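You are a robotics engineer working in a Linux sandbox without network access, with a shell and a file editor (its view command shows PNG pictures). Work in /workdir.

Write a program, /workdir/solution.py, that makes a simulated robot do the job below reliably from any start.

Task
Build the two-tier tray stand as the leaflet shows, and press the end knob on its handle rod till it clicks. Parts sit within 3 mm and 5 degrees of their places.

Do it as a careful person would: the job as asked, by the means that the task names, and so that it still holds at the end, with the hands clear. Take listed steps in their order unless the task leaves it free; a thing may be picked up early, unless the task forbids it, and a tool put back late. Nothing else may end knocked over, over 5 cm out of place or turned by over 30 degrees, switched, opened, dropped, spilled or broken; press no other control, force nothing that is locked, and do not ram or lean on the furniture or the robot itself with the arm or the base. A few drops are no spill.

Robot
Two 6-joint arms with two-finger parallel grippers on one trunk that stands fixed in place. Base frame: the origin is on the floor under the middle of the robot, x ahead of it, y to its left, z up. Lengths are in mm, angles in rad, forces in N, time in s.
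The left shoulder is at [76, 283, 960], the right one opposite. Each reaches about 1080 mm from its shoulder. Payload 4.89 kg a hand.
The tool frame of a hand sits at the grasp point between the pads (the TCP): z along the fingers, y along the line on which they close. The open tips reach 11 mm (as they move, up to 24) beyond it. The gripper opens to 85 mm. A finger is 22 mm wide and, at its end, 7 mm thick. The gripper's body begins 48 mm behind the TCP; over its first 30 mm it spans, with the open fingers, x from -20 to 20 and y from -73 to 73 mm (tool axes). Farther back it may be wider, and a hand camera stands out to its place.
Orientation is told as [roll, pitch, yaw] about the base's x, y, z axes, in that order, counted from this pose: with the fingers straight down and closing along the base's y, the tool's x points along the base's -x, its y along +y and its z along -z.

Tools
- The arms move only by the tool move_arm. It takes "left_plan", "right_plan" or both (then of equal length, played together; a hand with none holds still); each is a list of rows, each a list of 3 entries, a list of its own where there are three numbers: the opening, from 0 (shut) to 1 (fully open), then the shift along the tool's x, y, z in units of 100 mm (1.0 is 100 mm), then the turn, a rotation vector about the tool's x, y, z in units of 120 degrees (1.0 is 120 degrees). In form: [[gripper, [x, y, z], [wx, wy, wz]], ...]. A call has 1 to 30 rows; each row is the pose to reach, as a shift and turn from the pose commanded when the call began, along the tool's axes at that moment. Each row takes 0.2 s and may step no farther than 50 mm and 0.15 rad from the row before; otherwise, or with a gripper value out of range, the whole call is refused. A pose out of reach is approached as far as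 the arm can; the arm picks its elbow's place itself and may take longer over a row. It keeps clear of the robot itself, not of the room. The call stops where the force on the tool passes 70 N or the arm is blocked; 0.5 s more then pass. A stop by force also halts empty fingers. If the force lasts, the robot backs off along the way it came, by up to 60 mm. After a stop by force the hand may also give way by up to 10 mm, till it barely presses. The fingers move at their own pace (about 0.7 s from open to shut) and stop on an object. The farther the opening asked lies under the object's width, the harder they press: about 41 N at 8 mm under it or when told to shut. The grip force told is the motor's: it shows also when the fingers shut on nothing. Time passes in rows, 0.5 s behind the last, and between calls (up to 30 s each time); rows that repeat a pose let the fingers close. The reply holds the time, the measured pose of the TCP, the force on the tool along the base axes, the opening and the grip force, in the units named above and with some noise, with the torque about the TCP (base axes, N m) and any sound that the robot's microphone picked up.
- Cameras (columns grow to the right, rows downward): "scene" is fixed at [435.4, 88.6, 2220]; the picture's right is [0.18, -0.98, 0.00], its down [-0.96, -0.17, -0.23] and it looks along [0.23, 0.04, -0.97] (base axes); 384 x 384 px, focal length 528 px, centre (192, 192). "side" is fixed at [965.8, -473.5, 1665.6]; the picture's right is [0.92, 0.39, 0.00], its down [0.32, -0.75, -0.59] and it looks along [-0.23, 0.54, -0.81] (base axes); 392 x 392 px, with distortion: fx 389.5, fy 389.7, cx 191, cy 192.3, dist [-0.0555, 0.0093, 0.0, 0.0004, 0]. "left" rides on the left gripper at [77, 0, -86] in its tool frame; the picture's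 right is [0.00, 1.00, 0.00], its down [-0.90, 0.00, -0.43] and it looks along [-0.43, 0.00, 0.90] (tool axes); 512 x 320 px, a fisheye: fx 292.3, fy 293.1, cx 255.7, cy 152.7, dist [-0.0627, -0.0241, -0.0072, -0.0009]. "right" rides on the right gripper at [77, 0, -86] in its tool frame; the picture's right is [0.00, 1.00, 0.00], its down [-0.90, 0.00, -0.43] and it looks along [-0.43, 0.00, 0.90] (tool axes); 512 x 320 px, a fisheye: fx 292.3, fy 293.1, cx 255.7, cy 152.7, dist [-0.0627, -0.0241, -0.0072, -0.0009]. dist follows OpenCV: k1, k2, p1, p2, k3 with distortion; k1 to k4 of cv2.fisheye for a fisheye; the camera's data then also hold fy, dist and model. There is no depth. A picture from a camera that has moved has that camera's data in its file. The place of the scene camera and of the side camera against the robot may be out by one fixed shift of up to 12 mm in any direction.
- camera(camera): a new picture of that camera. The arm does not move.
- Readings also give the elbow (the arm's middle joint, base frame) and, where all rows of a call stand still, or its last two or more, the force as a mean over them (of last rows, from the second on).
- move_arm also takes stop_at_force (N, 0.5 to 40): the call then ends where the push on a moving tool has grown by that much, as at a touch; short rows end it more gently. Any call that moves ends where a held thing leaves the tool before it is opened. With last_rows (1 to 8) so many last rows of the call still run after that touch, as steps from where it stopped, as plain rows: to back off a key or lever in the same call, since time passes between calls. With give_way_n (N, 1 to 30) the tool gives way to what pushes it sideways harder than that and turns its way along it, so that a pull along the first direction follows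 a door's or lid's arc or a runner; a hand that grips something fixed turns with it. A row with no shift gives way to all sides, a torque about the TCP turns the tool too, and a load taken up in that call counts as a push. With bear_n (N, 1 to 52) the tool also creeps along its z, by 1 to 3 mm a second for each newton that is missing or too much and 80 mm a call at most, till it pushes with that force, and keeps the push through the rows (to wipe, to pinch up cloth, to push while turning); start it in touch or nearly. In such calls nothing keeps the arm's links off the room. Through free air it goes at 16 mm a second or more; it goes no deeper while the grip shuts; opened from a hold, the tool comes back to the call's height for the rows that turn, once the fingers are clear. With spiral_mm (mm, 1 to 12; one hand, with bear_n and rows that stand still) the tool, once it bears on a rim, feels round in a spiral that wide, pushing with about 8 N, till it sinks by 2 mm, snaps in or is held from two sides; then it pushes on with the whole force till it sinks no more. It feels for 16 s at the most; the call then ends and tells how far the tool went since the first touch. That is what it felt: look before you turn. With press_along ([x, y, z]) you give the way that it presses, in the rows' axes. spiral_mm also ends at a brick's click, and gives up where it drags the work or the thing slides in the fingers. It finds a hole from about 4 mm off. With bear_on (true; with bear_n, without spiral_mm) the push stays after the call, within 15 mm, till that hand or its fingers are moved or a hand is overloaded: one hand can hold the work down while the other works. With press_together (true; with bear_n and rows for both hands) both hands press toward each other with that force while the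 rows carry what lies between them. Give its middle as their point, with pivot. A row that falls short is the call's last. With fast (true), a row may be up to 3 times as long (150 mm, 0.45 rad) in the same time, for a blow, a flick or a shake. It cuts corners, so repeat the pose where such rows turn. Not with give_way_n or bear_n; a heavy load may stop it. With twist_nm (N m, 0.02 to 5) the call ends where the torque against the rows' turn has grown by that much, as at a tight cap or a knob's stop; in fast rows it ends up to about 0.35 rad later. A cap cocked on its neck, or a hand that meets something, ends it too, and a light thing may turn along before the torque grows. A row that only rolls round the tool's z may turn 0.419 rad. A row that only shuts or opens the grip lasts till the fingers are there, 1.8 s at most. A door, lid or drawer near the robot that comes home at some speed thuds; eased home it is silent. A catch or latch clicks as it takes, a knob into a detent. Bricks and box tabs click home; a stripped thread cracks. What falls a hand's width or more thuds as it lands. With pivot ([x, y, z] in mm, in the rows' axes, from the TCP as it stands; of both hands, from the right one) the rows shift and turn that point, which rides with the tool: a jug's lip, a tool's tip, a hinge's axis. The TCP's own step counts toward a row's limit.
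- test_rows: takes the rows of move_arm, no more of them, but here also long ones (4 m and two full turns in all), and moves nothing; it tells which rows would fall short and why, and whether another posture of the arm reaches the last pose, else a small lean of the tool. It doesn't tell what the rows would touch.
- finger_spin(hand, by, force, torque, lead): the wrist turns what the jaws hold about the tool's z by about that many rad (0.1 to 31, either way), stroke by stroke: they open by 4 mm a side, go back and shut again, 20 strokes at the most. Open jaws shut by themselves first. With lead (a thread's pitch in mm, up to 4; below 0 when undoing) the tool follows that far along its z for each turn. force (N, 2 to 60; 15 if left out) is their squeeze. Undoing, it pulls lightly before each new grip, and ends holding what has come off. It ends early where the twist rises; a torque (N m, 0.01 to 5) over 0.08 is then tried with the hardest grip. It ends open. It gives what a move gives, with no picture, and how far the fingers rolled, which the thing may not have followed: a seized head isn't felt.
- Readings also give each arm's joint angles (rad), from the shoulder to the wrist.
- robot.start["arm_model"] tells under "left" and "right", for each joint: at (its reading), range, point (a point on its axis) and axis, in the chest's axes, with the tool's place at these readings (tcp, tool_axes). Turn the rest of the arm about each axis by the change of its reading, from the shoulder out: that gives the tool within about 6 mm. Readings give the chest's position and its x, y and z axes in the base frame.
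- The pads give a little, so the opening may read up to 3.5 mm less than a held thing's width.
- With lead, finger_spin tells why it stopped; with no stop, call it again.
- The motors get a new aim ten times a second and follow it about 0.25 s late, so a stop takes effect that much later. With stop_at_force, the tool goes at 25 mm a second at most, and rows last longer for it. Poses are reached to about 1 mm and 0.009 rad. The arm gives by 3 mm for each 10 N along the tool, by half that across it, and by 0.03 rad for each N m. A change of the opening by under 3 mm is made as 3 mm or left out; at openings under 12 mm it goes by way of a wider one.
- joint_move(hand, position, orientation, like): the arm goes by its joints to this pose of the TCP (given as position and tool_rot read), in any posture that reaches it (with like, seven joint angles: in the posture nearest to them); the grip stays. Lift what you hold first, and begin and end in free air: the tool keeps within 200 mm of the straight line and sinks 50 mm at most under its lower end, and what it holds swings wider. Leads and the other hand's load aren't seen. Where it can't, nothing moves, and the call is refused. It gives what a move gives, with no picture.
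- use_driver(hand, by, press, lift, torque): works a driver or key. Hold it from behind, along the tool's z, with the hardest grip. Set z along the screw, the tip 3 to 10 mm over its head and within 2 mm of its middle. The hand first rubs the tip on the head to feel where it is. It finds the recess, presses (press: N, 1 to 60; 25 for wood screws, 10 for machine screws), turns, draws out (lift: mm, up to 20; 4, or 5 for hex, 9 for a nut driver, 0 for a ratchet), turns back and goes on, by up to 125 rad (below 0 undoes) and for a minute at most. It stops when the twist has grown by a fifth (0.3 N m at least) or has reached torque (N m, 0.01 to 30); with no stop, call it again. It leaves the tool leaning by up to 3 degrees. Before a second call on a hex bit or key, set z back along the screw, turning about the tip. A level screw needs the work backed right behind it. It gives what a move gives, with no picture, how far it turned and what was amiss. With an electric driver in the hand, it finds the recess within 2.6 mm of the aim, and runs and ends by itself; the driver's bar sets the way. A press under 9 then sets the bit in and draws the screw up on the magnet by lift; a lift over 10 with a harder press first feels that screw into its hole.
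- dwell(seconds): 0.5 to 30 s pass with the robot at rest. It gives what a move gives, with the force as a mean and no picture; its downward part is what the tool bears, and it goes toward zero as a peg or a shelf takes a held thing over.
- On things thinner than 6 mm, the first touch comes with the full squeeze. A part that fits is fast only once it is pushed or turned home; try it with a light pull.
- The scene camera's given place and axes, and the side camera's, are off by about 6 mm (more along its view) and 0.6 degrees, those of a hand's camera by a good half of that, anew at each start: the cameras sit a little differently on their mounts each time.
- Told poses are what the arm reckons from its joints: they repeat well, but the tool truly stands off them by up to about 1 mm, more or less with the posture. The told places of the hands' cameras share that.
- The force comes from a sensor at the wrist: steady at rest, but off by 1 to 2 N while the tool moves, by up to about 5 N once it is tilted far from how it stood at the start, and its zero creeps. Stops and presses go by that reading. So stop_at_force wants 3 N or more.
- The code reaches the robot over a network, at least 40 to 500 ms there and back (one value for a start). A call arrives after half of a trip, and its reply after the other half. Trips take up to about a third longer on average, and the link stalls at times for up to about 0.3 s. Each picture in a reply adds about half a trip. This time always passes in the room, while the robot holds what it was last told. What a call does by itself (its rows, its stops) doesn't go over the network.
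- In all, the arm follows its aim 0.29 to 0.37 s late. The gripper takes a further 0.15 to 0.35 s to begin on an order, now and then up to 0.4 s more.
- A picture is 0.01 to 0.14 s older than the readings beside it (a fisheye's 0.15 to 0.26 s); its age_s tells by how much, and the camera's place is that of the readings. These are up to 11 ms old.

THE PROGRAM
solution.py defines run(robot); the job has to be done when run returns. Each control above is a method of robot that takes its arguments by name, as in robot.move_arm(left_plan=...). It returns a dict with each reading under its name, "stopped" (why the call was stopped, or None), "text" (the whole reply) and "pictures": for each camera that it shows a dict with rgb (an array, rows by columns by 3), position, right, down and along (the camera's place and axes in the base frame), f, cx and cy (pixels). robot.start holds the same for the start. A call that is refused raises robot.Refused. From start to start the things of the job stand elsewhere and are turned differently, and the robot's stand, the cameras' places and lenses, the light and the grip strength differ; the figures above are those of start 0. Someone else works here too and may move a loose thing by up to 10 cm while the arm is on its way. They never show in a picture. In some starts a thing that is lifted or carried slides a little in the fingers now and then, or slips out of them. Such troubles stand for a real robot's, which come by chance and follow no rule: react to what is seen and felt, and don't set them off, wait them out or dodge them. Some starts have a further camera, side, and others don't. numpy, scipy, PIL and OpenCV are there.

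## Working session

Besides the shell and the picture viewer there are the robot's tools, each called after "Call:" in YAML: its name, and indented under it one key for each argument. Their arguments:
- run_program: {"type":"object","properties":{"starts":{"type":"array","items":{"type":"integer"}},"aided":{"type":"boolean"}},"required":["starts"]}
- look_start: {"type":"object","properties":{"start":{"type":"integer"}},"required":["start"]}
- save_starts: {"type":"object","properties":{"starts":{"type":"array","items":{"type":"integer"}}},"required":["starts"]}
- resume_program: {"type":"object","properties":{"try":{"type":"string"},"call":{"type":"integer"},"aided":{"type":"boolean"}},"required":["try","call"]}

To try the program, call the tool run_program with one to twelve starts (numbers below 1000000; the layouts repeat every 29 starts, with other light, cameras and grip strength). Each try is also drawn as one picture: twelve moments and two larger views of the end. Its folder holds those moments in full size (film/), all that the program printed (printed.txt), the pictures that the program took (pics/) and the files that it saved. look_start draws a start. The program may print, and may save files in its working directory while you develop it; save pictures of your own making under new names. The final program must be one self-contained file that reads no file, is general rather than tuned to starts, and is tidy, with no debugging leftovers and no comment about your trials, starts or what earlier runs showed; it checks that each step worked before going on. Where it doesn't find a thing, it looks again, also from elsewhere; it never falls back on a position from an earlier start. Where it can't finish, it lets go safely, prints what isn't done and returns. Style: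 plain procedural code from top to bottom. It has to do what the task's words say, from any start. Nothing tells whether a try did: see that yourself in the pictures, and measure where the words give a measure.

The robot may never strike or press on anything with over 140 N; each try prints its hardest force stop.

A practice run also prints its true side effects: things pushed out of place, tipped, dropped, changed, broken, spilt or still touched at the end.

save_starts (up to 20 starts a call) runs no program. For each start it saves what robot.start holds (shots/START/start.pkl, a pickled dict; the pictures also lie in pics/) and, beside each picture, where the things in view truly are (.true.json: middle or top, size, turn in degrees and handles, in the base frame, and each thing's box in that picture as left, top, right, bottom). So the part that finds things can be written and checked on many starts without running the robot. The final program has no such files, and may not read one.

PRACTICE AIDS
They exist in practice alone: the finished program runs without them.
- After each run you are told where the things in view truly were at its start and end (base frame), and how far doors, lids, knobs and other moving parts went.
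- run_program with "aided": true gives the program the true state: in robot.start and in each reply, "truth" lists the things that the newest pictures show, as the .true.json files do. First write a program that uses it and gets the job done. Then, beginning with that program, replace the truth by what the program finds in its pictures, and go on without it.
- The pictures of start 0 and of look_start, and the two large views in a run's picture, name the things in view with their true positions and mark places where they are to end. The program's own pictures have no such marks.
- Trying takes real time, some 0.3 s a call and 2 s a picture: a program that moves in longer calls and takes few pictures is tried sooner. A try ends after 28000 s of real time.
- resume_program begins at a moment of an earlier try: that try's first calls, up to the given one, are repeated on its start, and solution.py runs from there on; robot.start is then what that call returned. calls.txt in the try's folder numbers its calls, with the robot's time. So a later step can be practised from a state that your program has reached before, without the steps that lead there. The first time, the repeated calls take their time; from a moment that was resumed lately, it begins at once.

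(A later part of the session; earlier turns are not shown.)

```bash
cd /workdir && cat src/p2_vision.py
```

```text
# ---------------------------------------------------------------- pictures

def project(view, points):
    """Pixels of base-frame points; those that the camera cannot see land far outside the picture."""
    lens = view["lens"]
    x, y, z = np.moveaxis(at(inverse(view["T"]), points), -1, 0)
    k = lens.get("dist", np.zeros(5))
    off_axis = np.hypot(x, y) + 1e-9
    angle = np.arctan2(off_axis, z)
    if lens.get("model") == "fisheye":
        a2, limit = angle ** 2, 1.02
        scale = angle * (1 + a2 * (k[0] + a2 * (k[1] + a2 * (k[2] + a2 * k[3])))) / off_axis
    else:
        r2, limit = np.tan(angle) ** 2, 0.8
        scale = (1 + r2 * (k[0] + r2 * k[1])) / np.maximum(z, 1e-6)
    pixels = np.stack([lens["f"] * x * scale + lens["cx"], lens.get("fy", lens["f"]) * y * scale + lens["cy"]], -1)
    return np.where((angle < limit)[..., None], pixels, -1000.0)


def in_picture(view, pixels, margin=4):
    rows, columns = view["rgb"].shape[:2]
    return np.all((pixels > margin) & (pixels < np.array([columns, rows]) - 1 - margin), -1)


def read_pixels(image, pixels):
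    return cv2.remap(image, pixels.astype(np.float32), None, cv2.INTER_LINEAR, borderMode=cv2.BORDER_REPLICATE)


def make_view(picture, mount, hands, tint=None):
    """A picture with its camera, the hands that hide things in it, and its maps of wood and table."""
    rgb = picture["rgb"].astype(np.float32)
    smooth = cv2.GaussianBlur(rgb, (0, 0), 0.7)
    red, green, blue = np.moveaxis(np.log(smooth + 6), -1, 0)
    lit = smooth[..., 1] > 50
    if tint is None:
        greenish = lit & (blue < green) & (smooth[..., 1] < 240)
        table = greenish & (red - green < np.percentile((red - green)[greenish], 30))
        tint = np.float32([np.median((red - green)[table]), np.median((red - blue)[table])])
    redder, warmer = red - green - tint[0], red - blue - tint[1]
    glare = np.clip((smooth[..., 0] - 235) / 15, 0, 1)
    wood = np.clip((warmer - 0.2 + 0.14 * glare) / (0.14 - 0.08 * glare), 0, 1)
    table = np.clip((0.12 - redder) / 0.06, 0, 1) * lit * (1 - glare)
    warm = np.clip((warmer - 0.03 + 0.05 * glare) / 0.07, 0, 1) * (1 - table)
    around = cv2.blur(table * green, (121, 121)) + 0.01 * np.median(green[table > 0.5])
    pale = wood * np.clip((green - around / (cv2.blur(table, (121, 121)) + 0.01) + 0.1) / 0.2, 0, 1)
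    axes = np.column_stack([picture[name] for name in ("right", "down", "along")])
    told = pose(picture["position"], Rotation.from_matrix(axes).as_matrix())
    return dict(rgb=rgb, wood=wood, warm=warm, pale=pale, table=table, tint=tint, T=told @ mount, hands=hands,
                lens={k: v for k, v in picture.items() if k != "rgb"})


def crosses_boxes(T, boxes, points, eye, margin):
    """Which sight lines from the points to the eye pass through boxes given in the frame T."""
    back = inverse(T)
    start = at(back, points)
    way = at(back, eye) - start + 1e-9
    hit = np.zeros(len(points), bool)
    for corners in boxes:
        a = (np.min(corners, 0) - margin - start) / way
        b = (np.max(corners, 0) + margin - start) / way
        hit |= np.maximum(np.minimum(a, b).max(1), 0) < np.minimum(np.maximum(a, b).min(1), 1)
    return hit


def crosses_barrels(T, barrels, points, eye):
    back = inverse(T)
    start = at(back, points)
    way = at(back, eye) - start + 1e-9
    hit = np.zeros(len(points), bool)
    for low, high, radius in barrels:
        a, b = (low + 0.1 - start[:, 2]) / way[:, 2], (high - 0.1 - start[:, 2]) / way[:, 2]
        first, last = np.maximum(np.minimum(a, b), 0), np.minimum(np.maximum(a, b), 1)
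        nearest = np.clip(-(start[:, :2] * way[:, :2]).sum(1) / (way[:, :2] ** 2).sum(1), first, last)
        hit |= (first < last) & (np.linalg.norm(start[:, :2] + nearest[:, None] * way[:, :2], axis=1) < radius - 0.15)
    return hit


def hidden(view, points, parts):
    eye = at(view["T"])
    hit = np.zeros(len(points), bool)
    for T, opening in view["hands"]:
        hit |= crosses_boxes(T, hand_boxes(opening), points, eye, 2.5)
    for part in parts:
        model = MODELS[part["kind"]]
        if model["barrels"]:
            hit |= crosses_barrels(part["T"], model["barrels"], points, eye)
        else:
            hit |= crosses_boxes(part["T"], model["boxes"], points, eye, -0.05)
    return hit


# ---------------------------------------------------------------- fitting models to edges

def make_part(kind, T, spread, twist, pivot=None):
    """A part believed to be at T, within spread (mm) and twist (rad) about the pivot, along base axes."""
    return dict(kind=kind, T=T, guess=T, sigma=np.r_[np.ones(3) * spread, np.ones(3) * twist],
                pivot=MODELS[kind]["middle"] if pivot is None else at(inverse(T), pivot), score=0.0, seen=0)


def visible_edges(view, part, parts):
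    """The part's edge points that show in the view, with their pixels and normals in the picture."""
    model, T = MODELS[part["kind"]], part["T"]
    eye = at(inverse(T), at(view["T"]))
    edges = list(model["edges"])
    for low, high, radius in model["barrels"]:
        aside = np.arccos(min(radius / (np.hypot(eye[0], eye[1]) + 1e-9), 1))
        for s in (-1, 1):
            out = turn(Z * (heading(eye) + s * aside))[:3, 0]
            round_it = 0.5 * np.cross(Z, out)
            edges.append(line_points(low * Z + radius * out, high * Z + radius * out, out + round_it, out - round_it))
    line = np.concatenate([np.full(len(e), i) for i, e in enumerate(edges)])
    place, tangent, normal_a, normal_b = np.hsplit(np.vstack(edges), 4)
    facing_a, facing_b = ((n * (eye - place)).sum(1) > 0 for n in (normal_a, normal_b))
    points = at(T, place)
    pixels = project(view, points)
    keep = np.flatnonzero((facing_a | facing_b) & in_picture(view, pixels))
    keep = keep[~hidden(view, at(T, (place + 0.1 * (normal_a + normal_b))[keep]), parts)]
    points, pixels = points[keep], pixels[keep]
    slope = np.stack([(project(view, points + 0.01 * axis) - pixels) / 0.01 for axis in (X, Y, Z)], -1)
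    along = np.einsum("nij,nj->ni", slope, tangent[keep] @ T[:3, :3].T)
    normal = unit(along)[:, ::-1] * (1, -1)
    outward = np.einsum("nij,nj->ni", slope, (normal_a + normal_b)[keep] @ T[:3, :3].T)
    normal *= np.where((normal * outward).sum(1) < 0, -1, 1)[:, None]
    return dict(points=points, pixels=pixels, normal=normal, gain=np.einsum("ni,nij->nj", normal, slope),
                outline=(facing_a != facing_b)[keep], line=line[keep],
                weight=np.clip(np.linalg.norm(along, axis=1), 0.05, 1.0))


def edge_strength(view, edges, offsets):
    """How much each offset along each point's normal looks like an edge of wood."""
    normal = edges["normal"][:, None]
    across = edges["pixels"][:, None] + offsets[:, None] * normal
    sideways = normal[..., ::-1] * (1, -1)
    colour = sum(read_pixels(view["rgb"], across + s * sideways) for s in (-1.2, 0, 1.2)) / 3
    step = offsets[1] - offsets[0]
    change = np.linalg.norm(gaussian_filter1d(colour, 0.7 / step, axis=1, order=1, mode="nearest"), axis=2) / step
    wood = read_pixels(view["warm"], across - 2 * normal)
    wood = np.where(edges["outline"][:, None], wood, np.minimum(wood, read_pixels(view["warm"], across + 2 * normal)))
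    level = gaussian_filter1d(colour.mean(2), 2 / step, axis=1, mode="nearest") + 40
    return change, (0.1 + 0.9 * wood) * change / (change + 0.07 * level)


def lever(edges, pivot):
    """Pixels that each edge point moves for a shift and a turn about the pivot."""
    return np.hstack([edges["gain"], np.cross(edges["points"] - pivot, edges["gain"])])


def search_pose(part, views, parts):
    """Move the part to the pose within its spread whose edges match the pictures best."""
    pivot = at(part["T"], part["pivot"])
    offsets = np.arange(-60.0, 61)
    levers, strengths = [], []
    for view in views:
        edges = visible_edges(view, part, parts)
        if len(edges["line"]):
            weight = edges["weight"] * np.where(edges["outline"], 1.0, 0.6) / np.bincount(edges["line"])[edges["line"]] ** 0.3
            levers.append(lever(edges, pivot))
            strengths.append(edge_strength(view, edges, offsets)[1] ** 2 * weight[:, None])
    if not levers:
        return
    some = RANDOM.permutation(sum(map(len, levers)))[:500]
    levers, strengths = np.vstack(levers)[some], np.vstack(strengths)[some]
    strengths[:, [0, -1]] = 0
    steps = RANDOM.normal(size=(2500, 6)) * part["sigma"]
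    for blur in (3.0, 2.5, 2.0, 1.5, 1.0, 1.0, 0.7, 0.7):
        wide = gaussian_filter1d(maximum_filter1d(strengths, 2 * int(blur / 1.5) + 1, axis=1), blur, axis=1)
        index = np.clip(steps @ levers.T + 60.5, 0, 120).astype(int)
        score = wide[np.arange(len(levers)), index].sum(1) * (1 - 0.004 * ((steps / part["sigma"]) ** 2).sum(1))
        best = steps[np.argsort(-score)[:40]]
        a, b, c = RANDOM.integers(40, size=(3, 900))
        steps = np.vstack([best, best[a] + 0.6 * (best[b] - best[c]) + RANDOM.normal(size=(900, 6)) * part["sigma"] * 0.02 * blur])
    part["T"] = moved(part["T"], best[0], pivot)


def match_edges(view, parts, reach, screens=()):
    """For each part its visible edge points, each with the offset to the edge found and a weight."""
    found = [visible_edges(view, part, [*parts, *screens]) for part in parts]
    pixels, normal = (np.vstack([e[name] for e in found]) for name in ("pixels", "normal"))
    line = np.concatenate([e["line"] + 1000 * i for i, e in enumerate(found)])
    a, b = cKDTree(pixels).query_pairs(5.5, output_type="ndarray").T
    near = (line[a] != line[b]) & (np.abs((normal[a] * normal[b]).sum(1)) > 0.85)
    near &= np.abs(((pixels[a] - pixels[b]) * normal[a]).sum(1)) < 3.5
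    crowded = np.zeros(len(line), bool)
    crowded[a[near]] = crowded[b[near]] = True
    offsets = np.arange(-8, 8.1, 0.5)
    for edges, close in zip(found, np.split(crowded, np.cumsum([len(e["line"]) for e in found])[:-1])):
        edges["offset"] = edges["strength"] = np.zeros(len(close))
        if len(close):
            change, strength = edge_strength(view, edges, offsets)
            peak = (change[:, 1:-1] >= change[:, :-2]) & (change[:, 1:-1] > change[:, 2:])
            merit = peak * strength[:, 1:-1] ** 2 * np.exp(-0.5 * (offsets[1:-1] / reach) ** 2)
            rows, i = np.arange(len(close)), merit.argmax(1) + 1
            left, middle, right = change[rows, i - 1], change[rows, i], change[rows, i + 1]
            edges["offset"] = offsets[i] + np.clip(0.25 * (right - left) / (2 * middle - left - right + 1e-6), -0.5, 0.5)
            edges["strength"] = strength[rows, i] * (merit.max(1) > 0)
        edges["trust"] = edges["weight"] * edges["strength"] ** 2 * np.where(close, 0.25 * edges["outline"], 1.0)
    return found


def refine(parts, views, slack=(0.5, 0.002), mount_slack=(1e-3, 1e-6), reaches=(3.0, 2.0, 1.5, 1.2), screens=()):
    """Fit the parts and the cameras to the edges together.

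    Each camera may be off by slack (mm, rad), all alike by mount_slack; that common part is returned.
    """
    first_view = 6 * len(parts)
    size = first_view + 6 * len(views) + 6
    sigma = np.concatenate([p["sigma"] for p in parts] + [np.repeat(slack, 3)] * len(views) + [np.repeat(mount_slack, 3)])
    state = np.zeros(size)
    for i, p in enumerate(parts):
        state[6 * i:6 * i + 6] = np.r_[at(p["T"], p["pivot"]) - at(p["guess"], p["pivot"]), turn_of(p["T"] @ inverse(p["guess"]))]
    for reach in reaches:
        blocks, errors, trusts, owners, marks = [], [], [], [], []
        for j, view in enumerate(views):
            own = first_view + 6 * j
            step = state[own:own + 6] + state[-6:]
            view = dict(view, T=view["T"] @ pose(step[:3]) @ turn(step[3:]))
            for i, edges in enumerate(match_edges(view, parts, reach, screens)):
                block = np.zeros((len(edges["line"]), size))
                block[:, 6 * i:6 * i + 6] = lever(edges, at(parts[i]["T"], parts[i]["pivot"]))
                block[:, own:own + 6] = block[:, -6:] = -lever(edges, at(view["T"])) @ np.kron(np.eye(2), view["T"][:3, :3])
                blocks.append(block)
                errors.append(edges["offset"])
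                trusts.append(edges["trust"])
                owners.append(np.full(len(block), i))
                marks.append(np.c_[edges["weight"] * np.where(edges["outline"], 1.0, 0.3), edges["strength"]])
        A, error, trust, owner, mark = map(np.concatenate, (blocks, errors, trusts, owners, marks))
        step = np.zeros(size)
        for scale in (reach, reach * 0.7, reach * 0.5, reach * 0.4):
            weight = 4 * trust / (1 + ((error - A @ step) / scale) ** 2) ** 2
            step = np.linalg.solve(A.T @ (A * weight[:, None]) + np.diag(sigma ** -2), A.T @ (weight * error) - state / sigma ** 2)
        state += step
        for i, p in enumerate(parts):
            p["T"] = moved(p["T"], step[6 * i:6 * i + 6], at(p["T"], p["pivot"]))
    agrees = (np.abs(error - A @ step) < 1.1) & (mark[:, 1] > 0.3)
    for i, p in enumerate(parts):
        p["seen"] = mark[owner == i, 0].sum()
        p["score"] = (mark[:, 0] * agrees)[owner == i].sum() / (p["seen"] + 5)
    return pose(state[-6:-3]) @ turn(state[-3:])


def fit(parts, views, search=True, **options):
    """Search for each part whose place is loosely known, then refine them all together."""
    for part in parts:
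        others = [p for p in parts if p is not part] + list(options.get("screens", ()))
        loose = max(part["sigma"][:3].max() / 1.2, part["sigma"][3:].max() / 0.02)
        if search and loose > 1:
            trials = [dict(part) for _ in range(4 if loose > 3 else 2)]
            for trial in trials[1:]:
                search_pose(trial, views, others + [trial])
            for trial in trials:
                refine([trial], views, slack=(0.8, 0.003), reaches=(2.5, 1.5), screens=others)
            part["T"] = max(trials, key=lambda p: p["score"] * (p["seen"] + 5) ** 0.3)["T"]
    return refine(parts, views, **options)


# ---------------------------------------------------------------- finding parts on the table

CELL = 3.0
GRID = np.stack(np.meshgrid(np.arange(450, 1250, CELL), np.arange(-650, 850, CELL), indexing="ij"), -1)


def top_map(view, image, height, screens=()):
    """The image laid on the grid at a height, and which cells are in sight."""
    points = np.dstack([GRID, np.full(GRID.shape[:2], height)])
    pixels = project(view, points)
    known = in_picture(view, pixels, 1)
    known[known] = ~hidden(view, points[known], screens)
    return read_pixels(image, pixels) * known, known


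def wood_map(views, kind, heights, screens):
    """Seen from above: 1 where the views show wood at these heights, -1 where one shows the table."""
    total, count = np.zeros((2,) + GRID.shape[:2], np.float32)
    for view in views:
        if kind in ("upright", "rod"):
            image = view["pale"] - np.maximum(view["table"], view["wood"] - view["pale"])
        else:
            image = view["wood"] - view["table"]
        for height in heights:
            seen, known = top_map(view, image, height, screens)
            weight = known * np.where(seen < 0, 2, 1) / np.linalg.norm(GRID - at(view["T"])[:2], axis=-1).clip(250) ** 2
            total += seen * weight
            count += weight
    return total / (count + 1e-12)


def footprint(kind, T):
    """A template of the part at T seen from above: positive on it, negative in a band round it."""
    model = MODELS[kind]
    half = int(np.linalg.norm(model["middle"] * 2) / 2 / CELL) + 12 if kind not in TRAY_SIDE else 58
    inside = np.zeros((2 * half + 1, 2 * half + 1), np.uint8)
    for box in model["boxes"]:
        corners = np.stack(np.meshgrid(*np.transpose(box)), -1).reshape(-1, 3)
        cells = (at(T, corners) - at(T, model["middle"]))[:, 1::-1] / CELL + half
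        cv2.fillConvexPoly(inside, cv2.convexHull(np.round(cells * 16).astype(np.int32)), 1, shift=4)
    inside = cv2.erode(inside, np.ones((2, 2), np.uint8))
    band = (cv2.distanceTransform(1 - inside, cv2.DIST_L2, 3) < 4.5) & (inside == 0)
    return (0.5 * inside / inside.sum() - 0.5 * band / band.sum()).astype(np.float32)


def candidates(views, kind, lying, count, screens):
    """The best places for a part that rests like the pose lying, turned any way about the vertical."""
    model = MODELS[kind]
    middle = at(lying, model["middle"])
    seen = wood_map(views, kind, middle[2] + np.array((-18, 18) if kind in TRAY_SIDE else (0,)), screens)
    degrees = [0] if kind == "knob" else range(0, 180 if kind in TRAY_SIDE else 360, 4)
    poses = [turn(Z * np.radians(d)) @ pose(-middle) @ lying for d in degrees]
    scores = np.array([cv2.filter2D(seen, -1, footprint(kind, T), borderType=cv2.BORDER_CONSTANT) for T in poses])
    best, found = scores.max(0), []
    while len(found) < count and best.max() > 0.4:
        i, j = np.unravel_index(best.argmax(), best.shape)
        found.append((best[i, j], shift(*GRID[i, j], middle[2]) @ poses[scores[:, i, j].argmax()]))
        best[np.linalg.norm(GRID - GRID[i, j], axis=-1) < (30 if kind == "knob" else 70)] = 0
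    return found
```

```bash
cd /workdir && cat src/p3_motion.py src/dev.py build.py dbg.py
```

```text
# ---------------------------------------------------------------- the robot

SIDE = {"left": 1, "right": -1}
OTHER = {"left": "right", "right": "left"}
DOWN = pose(axes=np.diag([-1.0, 1.0, -1.0]))
STATE = {}


class Trouble(Exception):
    """A step did not go as planned."""


def tool(hand):
    reading = STATE["reading"]
    return pose(reading[hand + "_position"], Rotation.from_euler("xyz", reading[hand + "_tool_rot"]).as_matrix()) @ DOWN


def opening(hand):
    return STATE["reading"][hand + "_opening"]


def force(hand):
    return np.array(STATE["reading"][hand + "_wrist_force"], float)


def tool_pose(place, pointing, closing):
    pointing, closing = unit(pointing), unit(closing)
    return pose(place, np.column_stack([np.cross(closing, pointing), closing, pointing]))


def shoulder(hand):
    return np.array([60.0, 420.0 * SIDE[hand], 960.0])


def arm_posture(hand, T):
    """The joints from elbow to wrist for a tool pose, and whether the arm takes that pose with ease."""
    wrist = at(T, (0, 0, -242))
    out = wrist - shoulder(hand)
    across = turn(Z * (heading(out) + SIDE[hand] * np.arcsin(134 / max(np.hypot(*out[:2]), 135))))[:3, 1]
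    link = unit(np.cross(T[:3, 2], across))
    corner = wrist - 100 * link
    forearm_end = corner + SIDE[hand] * 134 * across
    span = np.linalg.norm(forearm_end - shoulder(hand))
    way = unit(forearm_end - shoulder(hand))
    part = min((span ** 2 + 425 ** 2 - 392 ** 2) / (2 * span), 425)
    elbow = shoulder(hand) + part * way + np.sqrt(425 ** 2 - part ** 2) * np.cross(way, across)
    roll = np.arctan2(link @ T[:3, 1], -link @ T[:3, 0])
    easy = 300 < span < 795 and abs(roll) < 2.85 and abs(T[:3, 2] @ across) < 0.93
    return [elbow, forearm_end, corner, wrist], easy


def reaches(hand, *poses):
    return all(arm_posture(hand, T)[1] for T in poses)


def lean_and_twist(hand, T):
    lean = swing(-Z, T[:3, 2])
    ahead = heading(at(T, (0, 0, -242)) - shoulder(hand))
    return np.r_[turn_of(lean), ahead + wrap(turn_of(inverse(lean) @ T @ DOWN)[2] - ahead)]


def path(hand, start, end, pace):
    """Poses on a straight line; the tool turns the way round that the wrist allows."""
    a, b = lean_and_twist(hand, start), lean_and_twist(hand, end)
    angle = np.linalg.norm(b[:3] - a[:3]) + abs(b[3] - a[3])
    count = int(max(1, np.ceil(np.linalg.norm(at(end) - at(start)) / pace), np.ceil(angle / min(0.125, pace / 200))))
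    poses = []
    for s in np.arange(1, count + 1) / count:
        angles = a + s * (b - a)
        poses.append(pose(at(start) + s * (at(end) - at(start))) @ turn(angles[:3]) @ turn(Z * angles[3]) @ DOWN)
    return poses


def play(plans, **options):
    """One call of move_arm through lists of poses, by hand. Returns why it stopped, or None."""
    rows = {}
    for hand, poses in plans.items():
        steps = [inverse(STATE["aim"][hand]) @ T for T in poses]
        rows[hand + "_plan"] = [[STATE["grip"][hand] / 85, (at(T) / 100).tolist(), (turn_of(T) / np.radians(120)).tolist()]
                                for T in steps]
    reading = STATE["reading"] = STATE["robot"].move_arm(**rows, **options)
    for hand, poses in plans.items():
        miss = inverse(poses[-1]) @ tool(hand)
        astray = np.linalg.norm(at(miss)) > 12 or np.linalg.norm(turn_of(miss)) > 0.06
        STATE["aim"][hand] = tool(hand) if reading["stopped"] or astray else poses[-1]
        if astray and not reading["stopped"]:
            return "fell short"
    return reading["stopped"]


def try_move(hand, *targets, pace=40.0, rest=0, **options):
    """Move through the targets, pace mm a row. Returns why it stopped, or None."""
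    poses = [STATE["aim"][hand]]
    for target in targets:
        poses += path(hand, poses[-1], target, pace)
    poses = poses[1:] + poses[-1:] * rest
    while poses:
        count = 1
        while count < min(30, len(poses)) and np.linalg.norm(turn_of(inverse(STATE["aim"][hand]) @ poses[count])) < 1.7:
            count += 1
        stopped = play({hand: poses[:count]}, **options)
        if stopped:
            return stopped
        poses = poses[count:]
    return None


def move(hand, *targets, **options):
    stopped = try_move(hand, *targets, **options)
    if stopped:
        raise Trouble(f"the {hand} hand stopped on its way: {stopped}")


def set_grip(hand, width):
    STATE["grip"][hand] = width
    play({hand: [STATE["aim"][hand]]})
    play({hand: [STATE["aim"][hand]]})


def settle(hand, target, point):
    """Bring the tool to the target as nearly as the arm's small steps allow, most nearly at the given point."""
    held = at(inverse(target), point)
    move(hand, target, pace=8, rest=1)
    for _ in range(6):
        twist = turn_of(target @ inverse(tool(hand)))
        twist *= 0.7 * (np.abs(twist) > 0.0056)
        miss = point - at(tool(hand), held)
        miss *= 0.7 * (np.abs(miss) > 0.58)
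        if not twist.any() and not miss.any():
            break
        move(hand, moved(STATE["aim"][hand], np.r_[miss, twist], point), rest=1)


def at_height(T, z):
    return shift(z=z - T[2, 3]) @ T


def travel(hand, target, clear, **options):
    """Go to the target with the TCP no lower than clear while it goes across."""
    start = STATE["aim"][hand]
    move(hand, at_height(start, max(clear, start[2, 3])), at_height(target, max(clear, target[2, 3])), target, **options)


def park(hand):
    """Up, then out of the other hand's way."""
    start = STATE["aim"][hand]
    home = shift(580, 440 * SIDE[hand], STATE["table"] + 330) @ DOWN
    if np.linalg.norm(at(start) - at(home)) > 5:
        back = pose(60 * unit((shoulder(hand) - at(start)) * (1, 1, 0)) * (start[2, 3] > STATE["table"] + 120))
        move(hand, back @ at_height(start, max(start[2, 3], STATE["table"] + 280)), home)


def look(camera):
    picture = STATE["robot"].camera(camera=camera)["pictures"][camera]
    return view_of(camera, picture)


def view_of(camera, picture):
    hands = [(tool(hand), opening(hand)) for hand in SIDE]
    view = make_view(picture, STATE["mount"].get(camera, np.eye(4)), hands, STATE["tint"].get(camera))
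    STATE["tint"][camera] = view["tint"]
    return view


def eye_pose(hand, target, distance, bearing, tilt, roll=0.0):
    """The tool pose whose camera sees the target, above the fingers, along a bearing and a tilt from the vertical."""
    axes = turn(Z * bearing) @ turn(-Y * tilt) @ pose(axes=np.column_stack([Y, X, -Z])) @ turn(-Z * roll)
    return pose(target) @ axes @ shift(z=-distance) @ turn(-X * 0.15) @ inverse(STATE["camera"][hand])


def viewpoint(hand, target, distance, bearing, tilt, roll=0.0):
    """An eye pose that the arm reaches: leaning over further, or further off, where it has to."""
    for more in np.arange(0, 1.01, 0.05):
        T = eye_pose(hand, target, distance * (1 + 0.6 * more), bearing, tilt + more * max(0.0, 1.2 - tilt), roll)
        if reaches(hand, T):
            break
    return T


def look_from(hand, *targets):
    move(hand, *targets, rest=1)
    return look(hand)


# ================================================================ development only
import pickle, os, copy, traceback, time
np.set_printoptions(suppress=True, precision=3, linewidth=200)
LOG = open("log.txt", "w")
REC = dict(views=[], fits=[], kept={}, stages={})
CALLS = [0]
def _fmt(a):
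    if isinstance(a, (float, np.floating)): return "%.2f" % a
    if isinstance(a, np.ndarray): return str(a.round(4 if np.abs(a).max() < 0.1 else 2).tolist())
    if isinstance(a, (list, tuple)): return "(" + " ".join(map(_fmt, a)) + ")"
    if isinstance(a, dict): return " ".join("%s:%s" % (k, _fmt(v)) for k, v in a.items())
    return str(a)
def note(*a):
    print("%d/f%d" % (CALLS[0], len(REC["fits"]) - 1), *map(_fmt, a), file=LOG, flush=True)
def keep(name, v): REC["kept"][name] = v
def stage(name):
    note("=== stage", name, "t", STATE["reading"].get("time_s"))
    cp = {k: copy.deepcopy(v) for k, v in STATE.items() if k not in ("robot", "reading", "views", "close_views")}
    for k in ("views", "close_views"):
        cp[k] = [dict(REC["views"][v["id"]], T=v["T"]) for v in STATE.get(k, [])]
    REC["stages"].setdefault(name, (CALLS[0], cp))
RESUME = None
_wake = wake
def wake(robot):
    if RESUME is None: return _wake(robot)
    import base64, zlib
    CALLS[0], cp = pickle.loads(zlib.decompress(base64.b64decode(RESUME)))
    STATE.update(cp, robot=robot, reading=robot.start)
    for k in ("views", "close_views"):
        STATE[k] = []
        for r in cp[k]:
            v = make_view(r["picture"], np.eye(4), r["hands"], r["tint"]); v["T"] = r["T"]; v["id"] = len(REC["views"])
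            REC["views"].append(r); STATE[k].append(v)
    if "left_position" not in robot.start: STATE["reading"] = robot.dwell(seconds=0.5)
class _Link:
    def __init__(s, r): s.r = r; s.start = r.start; s.Refused = r.Refused
    def __getattr__(s, n):
        def f(*a, **k):
            CALLS[0] += 1
            out = getattr(s.r, n)(*a, **k)
            extra = [l for l in out.get("text", "").split("\n") if l and not l.startswith(("time_s", "left_", "right_", "chest", "left joints", "right joints", "taken"))]
            if out.get("stopped") or extra: note("  !", n, out.get("stopped"), extra)
            return out
        return f
_view_of, _fit, _run = view_of, fit, run
def view_of(camera, picture):
    v = _view_of(camera, picture); v["id"] = len(REC["views"])
    REC["views"].append(dict(picture=picture, hands=v["hands"], tint=v["tint"], camera=camera, call=CALLS[0], T=v["T"]))
    return v
def fit(parts, views, **o):
    before = copy.deepcopy(parts)
    out = _fit(parts, views, **o)
    REC["fits"].append(dict(before=before, after=copy.deepcopy(parts), views=[(v["id"], v["T"]) for v in views], options=copy.deepcopy(o), built=list(STATE["built"])))
    return out
def run(robot):
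    t0 = time.time()
    try: _run(_Link(robot))
    except Exception:
        note(traceback.format_exc()); print(traceback.format_exc()[-300:])
    finally:
        note("done", STATE["reading"].get("time_s"), "real", time.time() - t0, "cpu", time.process_time())
        pickle.dump(REC, open("rec.pkl", "wb"))
import sys, pickle, glob, base64, zlib
s=''.join(open(f'/workdir/src/{n}.py').read() for n in ('p1_base','p2_vision','p3_motion','p4_job'))
if 'final' in sys.argv: s=''.join(l for l in s.splitlines(True) if not l.rstrip().endswith('# DBG'))
else: s+=open('/workdir/src/dev.py').read()
if 'resume' in sys.argv:
    d=glob.glob(f'/workdir/runs/{sys.argv[2]}*')[0]
    cp=pickle.load(open(d+'/rec.pkl','rb'))['stages'][sys.argv[3]]
    s=s.replace('RESUME = None','RESUME = %r'%base64.b64encode(zlib.compress(pickle.dumps(cp))).decode())
    print(d,'call',cp[0])
compile(s,'solution.py','exec')
open('/workdir/solution.py','w').write(s)
import pickle, json, time, sys, glob
from tools import stack, load
exec(open('src/p1_base.py').read()+open('src/p2_vision.py').read())
np.set_printoptions(suppress=True,precision=3,linewidth=160)
def overlay(view, parts, k=2, crop=None):
    im=cv2.resize(view['rgb'][:,:,::-1].astype(np.uint8),None,fx=k,fy=k,interpolation=cv2.INTER_CUBIC)
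    for e in match_edges(view,parts,1.5):
        for p,n,o,s,t in zip(e['pixels'],e['normal'],e['offset'],e['strength'],e['trust']):
            c=(0,160,0) if abs(o)<0.5 and s>0.3 else (255,120,0) if abs(o)<1.1 and s>0.3 else (0,0,255) if s>0.3 else (255,0,255)
            q=np.round(((p+0.5)*k-0.5)*16).astype(int)
            cv2.circle(im,tuple(q),16 if t>0.1 else 6,c,-1,shift=4)
    return im
def loadrec(run):
    global REC
    REC=pickle.load(open(glob.glob(f'runs/{run}*/rec.pkl')[0],'rb')); return REC
def getview(i,T=None):
    r=REC['views'][i]; v=make_view(r['picture'],np.eye(4),r['hands'],r['tint']); v['T']=r['T'] if T is None else T; return v
def getfit(k):
    f=REC['fits'][k]
    if f.get('built'): MODELS['stand']=stand_model(f['built'])
    return [dict(p) for p in f['before']],[dict(p) for p in f['after']],[getview(i,T) for i,T in f['views']],f['options']
def showfits(ks,name='v/a.png',cols=2,scale=0.75):
    ims=[]
    for k in ks:
        b,a,vs,o=getfit(k)
        for v in vs:
            w=dict(v); sc=o.get('screens',[])
            tight=[dict(p,guess=p['T'],sigma=np.r_[[1e-3]*3,[1e-6]*3]) for p in a]
            w['T']=v['T']@refine(tight,[v],slack=(1e-3,1e-6),mount_slack=(0.7,0.003),screens=sc)
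            im=overlay(w,a); cv2.putText(im,f'f{k}',(5,25),0,0.8,(0,0,255),2); ims.append(im)
    cv2.imwrite(name,cv2.resize(stack(ims,cols),None,fx=scale,fy=scale,interpolation=cv2.INTER_AREA))
def corrected(v,parts,screens=()):
    w=dict(v); tight=[dict(p,guess=p['T'],sigma=np.r_[[1e-3]*3,[1e-6]*3]) for p in parts]
    w['T']=v['T']@refine(tight,[v],slack=(1e-3,1e-6),mount_slack=(0.7,0.003),screens=screens); return w
def crop(v,parts,c,half=32,k=6):
    im=cv2.resize(v['rgb'][:,:,::-1].astype(np.uint8),None,fx=k,fy=k,interpolation=cv2.INTER_CUBIC)
    ov=overlay(v,parts,k)
    p=project(v,c); x,y=np.clip((p*k).astype(int),0,None); h=half*k
    f=lambda a: cv2.copyMakeBorder(a,h,h,h,h,cv2.BORDER_CONSTANT)[y:y+2*h,x:x+2*h]
    return [f(im),f(ov)]
```

```bash
cd /workdir && sed -n 1,400p src/p4_job.py
```

```text
# ---------------------------------------------------------------- where things are

def resting_poses(kind):
    """The ways in which a part may lie, at the table's height."""
    flat = turn(Z * np.pi / 2) @ turn(X * np.pi / 2)
    poses = {"upright": [shift(z=21) @ flat], "rod": [shift(z=24) @ turn(Y * np.pi / 2)]}.get(kind, [np.eye(4)])
    return [shift(z=STATE["table"]) @ T for T in poses]


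def middle(part):
    return at(part["T"], MODELS[part["kind"]]["middle"])


def seat(name):
    return STATE["stand"] @ SEATS[name]


def placed(name):
    """Where a part of the stand was last seen."""
    return STATE["stand"] @ STATE["built"][name]


def built_parts():
    return [make_part(kind_of(name), placed(name), 1.0, 0.01) for name in STATE["built"]]


def convincing(part):
    least = {"knob": 12, "rod": 40, "upright": 40}.get(part["kind"], 80)
    return part["seen"] > least and part["score"] > (0.45 if part["kind"] == "knob" else 0.66)


def find(kind, views):
    """The loose parts of this kind that the views show, best first."""
    screens = [p for p in built_parts() if p["kind"] != kind or kind == "upright"]
    found = []
    for lying in resting_poses(kind):
        for match, T in candidates(views, kind, lying, 4, screens):
            part = make_part(kind, T, (5, 5, 1 if kind == "knob" else 3), (0.004, 0.004, 0.03))
            fit([part], views, slack=(1.0, 0.003), screens=screens)
            part["merit"] = part["score"] + match
            note("  candidate", kind, middle(part), match, part["score"], part["seen"])  # DBG
            if convincing(part) and not any(np.linalg.norm(middle(part) - middle(p)) < 25 for p in found):
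                found.append(part)
    return sorted(found, key=lambda p: -p["merit"])


def sweep(hand):
    """Pictures of the hand's half of the table, from high up."""
    views = []
    for x, y, tilt in ((720, 390, 0.1), (870, 270, 0.25), (720, 120, 0.1)):
        T = viewpoint(hand, (x, 70 + y * SIDE[hand], STATE["table"]), 440, 0.0, tilt)
        views.append(look_from(hand, at_height(STATE["aim"][hand], max(STATE["aim"][hand][2, 3], T[2, 3] - 40)), T))
    return views


def survey():
    """Fresh pictures of the whole table; both hands end parked."""
    views = []
    for hand in SIDE:
        park(hand)
    for hand in SIDE:
        views += sweep(hand)
        park(hand)
    STATE["views"], STATE["emptied"] = views, []


def calibrate(hand, tray):
    """Find how the hand's camera really sits, from pictures of the wide tray taken from several sides."""
    ahead = heading(middle(tray) - shoulder(hand))
    views = []
    for bearing, tilt, roll in ((0.0, 0.3, 1.2), (0.6, 0.75, 0.0), (-0.6, 0.75, 0.0), (0.0, 0.3, -1.2)):
        views.append(look_from(hand, viewpoint(hand, middle(tray), 300, ahead + bearing, tilt, roll)))
        alone = make_part("wide", tray["T"], 5, 0.012)
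        fit([alone], views[-1:])
        note("calib", hand, alone["score"], at(alone["T"]), turn_of(alone["T"]))  # DBG
        if not convincing(alone):
            raise Trouble("the wide tray is not where it was seen")
    for view in views:
        view["T"] = view["T"] @ inverse(STATE["mount"][hand])
    STATE["mount"][hand] = np.eye(4)
    for reaches_px in ((7.0, 6.0, 4.0, 3.0, 2.0), (3.0, 2.0, 1.5), (2.0, 1.5, 1.2)):
        tray = make_part("wide", level(tray["T"]), 4, (1e-4, 1e-4, 0.02))
        mount = refine([tray], views, slack=(0.4, 0.001), mount_slack=(3.0, 0.007), reaches=reaches_px)
        STATE["mount"][hand] = STATE["mount"][hand] @ mount
        for view in views:
            view["T"] = view["T"] @ mount
    note("mount", hand, at(STATE["mount"][hand]), turn_of(STATE["mount"][hand]), tray["score"], at(tray["T"]), turn_of(tray["T"]))  # DBG
    if tray["score"] < 0.85:
        raise Trouble("the pictures of the wide tray do not agree")
    return tray, views


def level(T):
    """A tray's pose laid level, with x pointing away from the robot."""
    return pose(at(T)) @ turn(Z * wrap(heading(T[:3, 0]), np.pi))


def get_bearings():
    """Calibrate both hand cameras, measure the table's height and look over the table."""
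    for hand in SIDE:
        park(hand)
    views, close_views, heights = [], [], []
    for hand in SIDE:
        own = sweep(hand)
        before = STATE["mount"][hand]
        trays = find("wide", own) or find("wide", [look("scene")])
        if not trays:
            raise Trouble("the wide tray is not to be seen")
        tray, close = calibrate(hand, trays[0])
        for view in own:
            view["T"] = view["T"] @ inverse(before) @ STATE["mount"][hand]
        views += own
        close_views += close
        heights.append(tray["T"][2, 3])
        park(hand)
    STATE.update(views=views, close_views=close_views, table=np.mean(heights), stand=level(tray["T"]))


def room_map(views, own):
    """For each grid cell, the distance to the nearest thing on the table other than the part own."""
    free, blocked = np.zeros((2,) + GRID.shape[:2], bool)
    for view in views:
        seen, known = top_map(view, view["table"], STATE["table"] + 1, [own])
        free |= seen > 0.5
        blocked |= known
    beside = np.ones(GRID.shape[:2], np.uint8)
    for box in MODELS[own["kind"]]["boxes"]:
        corners = at(own["T"], np.stack(np.meshgrid(*np.transpose(box)), -1).reshape(-1, 3))
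        cv2.fillConvexPoly(beside, cv2.convexHull(cells_of(corners)[:, ::-1].astype(np.int32)), 0)
    beside = cv2.distanceTransform(beside, cv2.DIST_L2, 3) * CELL
    free |= (beside < 9) | ((beside < 30) & ~blocked)
    free = cv2.morphologyEx(free.astype(np.uint8), cv2.MORPH_CLOSE, np.ones((3, 3), np.uint8))
    return cv2.distanceTransform(free, cv2.DIST_L2, 5) * CELL


def cells_of(points):
    return np.clip(np.round((points[..., :2] - GRID[0, 0]) / CELL), 0, np.array(GRID.shape[:2]) - 1).astype(int)


def room_at(room, points):
    return room[tuple(np.moveaxis(cells_of(points), -1, 0))]


def box_points(boxes, step):
    return np.vstack([np.stack(np.meshgrid(*[np.linspace(a, b, 2 + int(abs(b - a) / step)) for a, b in zip(*box)]), -1).reshape(-1, 3)
                      for box in boxes])


def gap_to_stand(hand, T, width):
    """How far the hand, its camera and its wrist stay from what is built so far."""
    joints = arm_posture(hand, T)[0]
    links = np.vstack([np.linspace(a, b, 8) for a, b in zip(joints, joints[1:])])
    own = at(T, box_points(hand_boxes(width), 14))
    points = np.vstack([own, links, at(T @ STATE["camera"][hand])])
    radius = np.r_[np.zeros(len(own)), np.full(len(links), 55), 32]
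    gap = 1000.0
    for part in built_parts():
        local = at(inverse(part["T"]), points)
        for box in MODELS[part["kind"]]["boxes"]:
            outside = np.maximum(np.maximum(np.min(box, 0) - local, local - np.max(box, 0)), 0)
            gap = min(gap, (np.linalg.norm(outside, axis=1) - radius).min())
    return gap


# ---------------------------------------------------------------- picking up

def best_grasp(hand, grasps, width, room=None):
    """Out of (cost, tool pose) pairs, the cheapest that the arm reaches and that keeps clear of things."""
    best, least = None, 50.0
    for cost, T in sorted(grasps, key=lambda pair: pair[0]):
        if cost < least and reaches(hand, T, shift(z=100) @ T):
            gap = min(gap_to_stand(hand, shift(z=z) @ T, width) for z in (0, 50, 100, 170))
            if room is not None:
                points = at(T, box_points(hand_boxes(width), 8))
                gap = min(gap, 2 * room_at(room, points[points[:, 2] < STATE["table"] + 40]).min() + 4)
            cost += max(0, 30 - gap) / 10 + 100 * (gap < 5)
            if cost < least:
                best, least = T, cost
    note("  grasp", hand, least, None if best is None else [at(best), best[:3, 2], best[:3, 0]])  # DBG
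    if best is None:
        raise Trouble(f"the {hand} hand cannot get at the part")
    return best


def look_again(part, views):
    """The lying part as the views show it, or None where it is no longer there."""
    again = make_part(part["kind"], part["T"], (3, 3, 0.5 if part["kind"] == "knob" else 2), (0.006, 0.006, 0.02))
    fit([again], views, screens=built_parts())
    note("  again", part["kind"], middle(again), again["score"], again["seen"])  # DBG
    return again if convincing(again) else None


def grip(hand, part, choose, width, thickness):
    """Go to a lying part, keep it in sight on the way, and close the fingers on it."""
    for _ in range(4):
        grasp = choose(part)
        STATE["grip"][hand] = 70
        travel(hand, shift(z=110) @ grasp, STATE["table"] + (290 if len(STATE["built"]) > 1 else 150), rest=1)
        views = [look(hand)]
        seen = look_again(part, views)
        if seen:
            grasp = seen["T"] @ inverse(part["T"]) @ grasp if part["kind"] != "knob" else pose(middle(seen) - middle(part)) @ grasp
            part = seen
            STATE["grip"][hand] = width
            views.append(look_from(hand, shift(z=45) @ grasp))
            seen = look_again(part, views[1:]) and look_again(part, views)
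        if seen:
            grasp = seen["T"] @ inverse(part["T"]) @ grasp if part["kind"] != "knob" else pose(middle(seen) - middle(part)) @ grasp
            break
        move(hand, shift(z=200) @ grasp)
        part = locate(part["kind"], hand, middle(part))
    else:
        raise Trouble(f"the {part['kind']} does not stay where it is seen")
    move(hand, shift(z=30) @ grasp, pace=15)
    if try_move(hand, grasp, pace=5, stop_at_force=8) and np.linalg.norm(at(tool(hand)) - at(grasp)) > 2.5:
        move(hand, shift(z=110) @ grasp)
        raise Trouble(f"the fingers met something on the way to the {part['kind']}")
    set_grip(hand, 0)
    note("gripped", part["kind"], opening(hand), force(hand), at(inverse(grasp) @ tool(hand)))  # DBG
    if not thickness - 4.5 < opening(hand) < thickness + 2:
        set_grip(hand, width)
        move(hand, shift(z=110) @ grasp)
        raise Trouble(f"the fingers did not get the {part['kind']}")
    STATE["held"][hand] = (part["kind"], inverse(tool(hand)) @ seen["T"])


def locate(kind, hand, near=None):
    """A loose part of this kind: from the last look over the table, else from new ones."""
    if near is not None:
        ahead = heading(near - shoulder(hand))
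        T = viewpoint(hand, near, 400, ahead, 0.25)
        STATE["grip"][hand] = 85
        found = find(kind, [look_from(hand, at_height(STATE["aim"][hand], max(STATE["aim"][hand][2, 3], T[2, 3])), T)])
    else:
        found = find(kind, STATE["views"]) if STATE["views"] else []
        found = [p for p in found if all(np.linalg.norm(middle(p) - q) > 30 for q in STATE["emptied"])]
    if not found:
        survey()
        found = find(kind, STATE["views"])
    if not found:
        raise Trouble(f"no {kind} is to be seen")
    return found[0]


def held_part(hand, spread=2.0, twist=0.03):
    kind, in_hand = STATE["held"][hand]
    return make_part(kind, tool(hand) @ in_hand, spread, twist, at(tool(hand)))


def note_hold(hand, part):
    note("  in hand", hand, part["kind"], "change", at(inverse(tool(hand)) @ part["T"], part["pivot"]),  # DBG
         turn_of(inverse(tool(hand)) @ part["T"] @ inverse(STATE["held"][hand][1])), part["score"], part["seen"])  # DBG
    STATE["held"][hand] = (part["kind"], inverse(tool(hand)) @ part["T"])


def check_hold(hand):
    """See with the hand's own camera how the part lies in the fingers."""
    view = look(hand)
    for spread, twist in ((1.5, 0.02), (5.0, 0.1)):
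        part = held_part(hand, spread, twist)
        fit([part], [view], screens=built_parts())
        if convincing(part):
            return note_hold(hand, part)
    note("  hold unclear", part["score"], part["seen"])  # DBG
    raise Trouble(f"the {part['kind']} is not in the {hand} hand as it should be")


def for_part(hand, T):
    """The tool pose that puts the held part at T."""
    return T @ inverse(STATE["held"][hand][1])


def spun(T, tool_in_part, pointing):
    """The pose T turned about its own z so that the tool that holds it points most nearly a given way."""
    local = at(inverse(pose(axes=T[:3, :3])), pointing)
    return T @ turn(Z * (heading(local) - heading(tool_in_part[:3, 2])))


def let_go(hand, width, back):
    set_grip(hand, width)
    STATE["held"].pop(hand, None)
    move(hand, STATE["aim"][hand] @ shift(z=-back), pace=15)


def push(hand, way, distance, pace, limit):
    """Move straight on until the force grows by the limit. Returns how far the tool went."""
    start = at(tool(hand))
    stopped = try_move(hand, pose(distance * way) @ STATE["aim"][hand], pace=pace, stop_at_force=limit)
    note("  push", hand, distance, "went", at(tool(hand)) - start, force(hand), stopped)  # DBG
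    return (at(tool(hand)) - start) @ way


# ---------------------------------------------------------------- step 1: the wide tray

def wall_grasps(tray):
    """Grasps from above on the middle of a long wall, the nearer to the robot the cheaper."""
    grasps = []
    for side in (-1, 1):
        for camera in (-1, 1):
            T = tray["T"] @ tool_pose((side * (TRAY_SIDE[tray["kind"]] - TRAY_WALL / 2), 0, TRAY_HEIGHT - 1), -Z, camera * X)
            grasps.append((at(T, (40, 0, 0))[0] / 100, T))
    return grasps


def choose_site(tray, room):
    """A free place near the tray where it lies square to the robot and both hands can work."""
    outline = box_points([((-85, -125, 0), (85, 125, 0)), ((-25, -143, 0), (25, 143, 0))], 10)
    sites = [shift(x, y, tray["T"][2, 3]) @ turn(Z * yaw) for x in range(790, 960, 10) for y in range(0, 240, 10)
             for yaw in (-0.2, -0.1, 0.0, 0.1, 0.2)]

    def cost(T):
        gap = room_at(room, at(T, outline)).min()
        return (((T[0, 3] - 840) / 50) ** 2 + ((T[1, 3] - 100) / 70) ** 2 + (heading(T[:3, 0]) / 0.1) ** 2
                + (max(0, 30 - gap) / 12) ** 2 + 100 * (gap < 7))

    site = min(sites, key=cost)
    note("site", at(site), heading(site[:3, 0]), cost(site), "now", cost(tray["T"]))  # DBG
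    return site if cost(site) < cost(tray["T"]) - 1.5 else None, outline


def place_wide_tray():
    stage("wide")  # DBG
    tray = make_part("wide", STATE["stand"], 2, 0.01)
    room = room_map(STATE["views"] + STATE["close_views"], tray)
    keep("room", room)  # DBG
    site, outline = choose_site(tray, room)

    def ends_at(part, grasp):
        return site @ inverse(level(part["T"])) @ grasp

    def choose(part):
        return best_grasp("left", [(c, T) for c, T in wall_grasps(part) if reaches("left", ends_at(part, T))], 32)

    if site is not None:
        grip("left", tray, choose, 32, TRAY_WALL)
        start = STATE["aim"]["left"]
        end = ends_at(held_part("left"), tool("left"))
        end = at_height(tool_pose(at(end), -Z, end[:3, 1] * (1, 1, 0)), start[2, 3])
        gap = min(room_at(room, at(T @ STATE["held"]["left"][1], outline)).min() for T in path("left", start, end, 10))
        lift = shift(z=3 if gap > 6 else 52)
        note("carry wide", gap)  # DBG
        move("left", lift @ start, lift @ end, shift(z=3) @ end, pace=15)
        push("left", -Z, 4, 1.5, 6)
        tray = held_part("left")
        let_go("left", 32, 110)
        tray = look_again(tray, [look_from("left", viewpoint("left", middle(tray), 300, 0.0, 0.4))])
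        if not tray:
            raise Trouble("the wide tray is not where it was put")
    STATE["stand"] = level(tray["T"])
    STATE["built"]["wide"] = SEATS["wide"]


# ---------------------------------------------------------------- lining up under the other hand's eye

def watch(hand, spots):
    """The hand's pictures from spots given in the stand's frame: target, distance, bearing, tilt."""
    stand, poses = STATE["stand"], []
    for target, distance, bearing, tilt in spots:
        for further in range(0, 200, 15):
            T = viewpoint(hand, at(stand, target), distance + further, heading(stand[:3, 0]) + bearing, tilt)
            if gap_to_stand(hand, T, 85) > 25:
                break
        poses.append(T)
    poses.sort(key=lambda T: np.linalg.norm(at(T) - at(tool(hand))))
    STATE["grip"][hand] = 85
    views = []
    for T in poses:
        start = STATE["aim"][hand]
        for back in (0, 40, 80, 120):
            way = [start, start @ shift(z=-back), T @ shift(z=-back), T]
            if min(gap_to_stand(hand, S, 85) for S in path(hand, way[1], way[2], 30)) > 20:
                break
        views.append(look_from(hand, *(way[1:] if back else [T])))
    return views


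def measure(views, loose=None):
    """Fit the stand and one part that is not yet in it to the views; note where the stand's parts are."""
    MODELS["stand"] = stand_model(STATE["built"])
    for doubt in (1.0, 3.5):
        stand = make_part("stand", at_height(level(STATE["stand"]), STATE["table"]), (1.5 * doubt, 1.5 * doubt, 1.0),
                          (0.002, 0.002, 0.008 * doubt))
        others = [dict(loose, sigma=loose["sigma"] * doubt)] if loose else []
        fit([stand, *others], views, slack=(0.7, 0.003), screens=[p for p in built_parts() if p["kind"] == "rod"])
        note("  measured", at(stand["T"]), heading(stand["T"][:3, 0]) * 100, [(p["score"], p["seen"]) for p in [stand, *others]])  # DBG
        if all(convincing(p) for p in [stand, *others]):
            break
    else:
        raise Trouble("the parts are not where they should be")
    STATE["stand"] = stand["T"]
    parts = {}
    for name in STATE["built"]:
        spread, twist = {"wide": (0.05, 1e-4), "upright": ((0.3, 0.3, 0.2), (0.006, 0.002, 0.01)),
                         "narrow": ((0.6, 0.6, 0.2), 0.003), "rod": ((0.6, 2.0, 0.4), 0.003)}[kind_of(name)]
        T = placed(name) if name == "rod" else seat(name)
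        parts[name] = make_part(kind_of(name), T, spread, twist, None if name == "rod" else at(T))
    fit([*parts.values(), *others], views, slack=(0.7, 0.003), reaches=(2.0, 1.5, 1.2), search=False)
    STATE["built"] = {name: inverse(stand["T"]) @ part["T"] for name, part in parts.items()}
```

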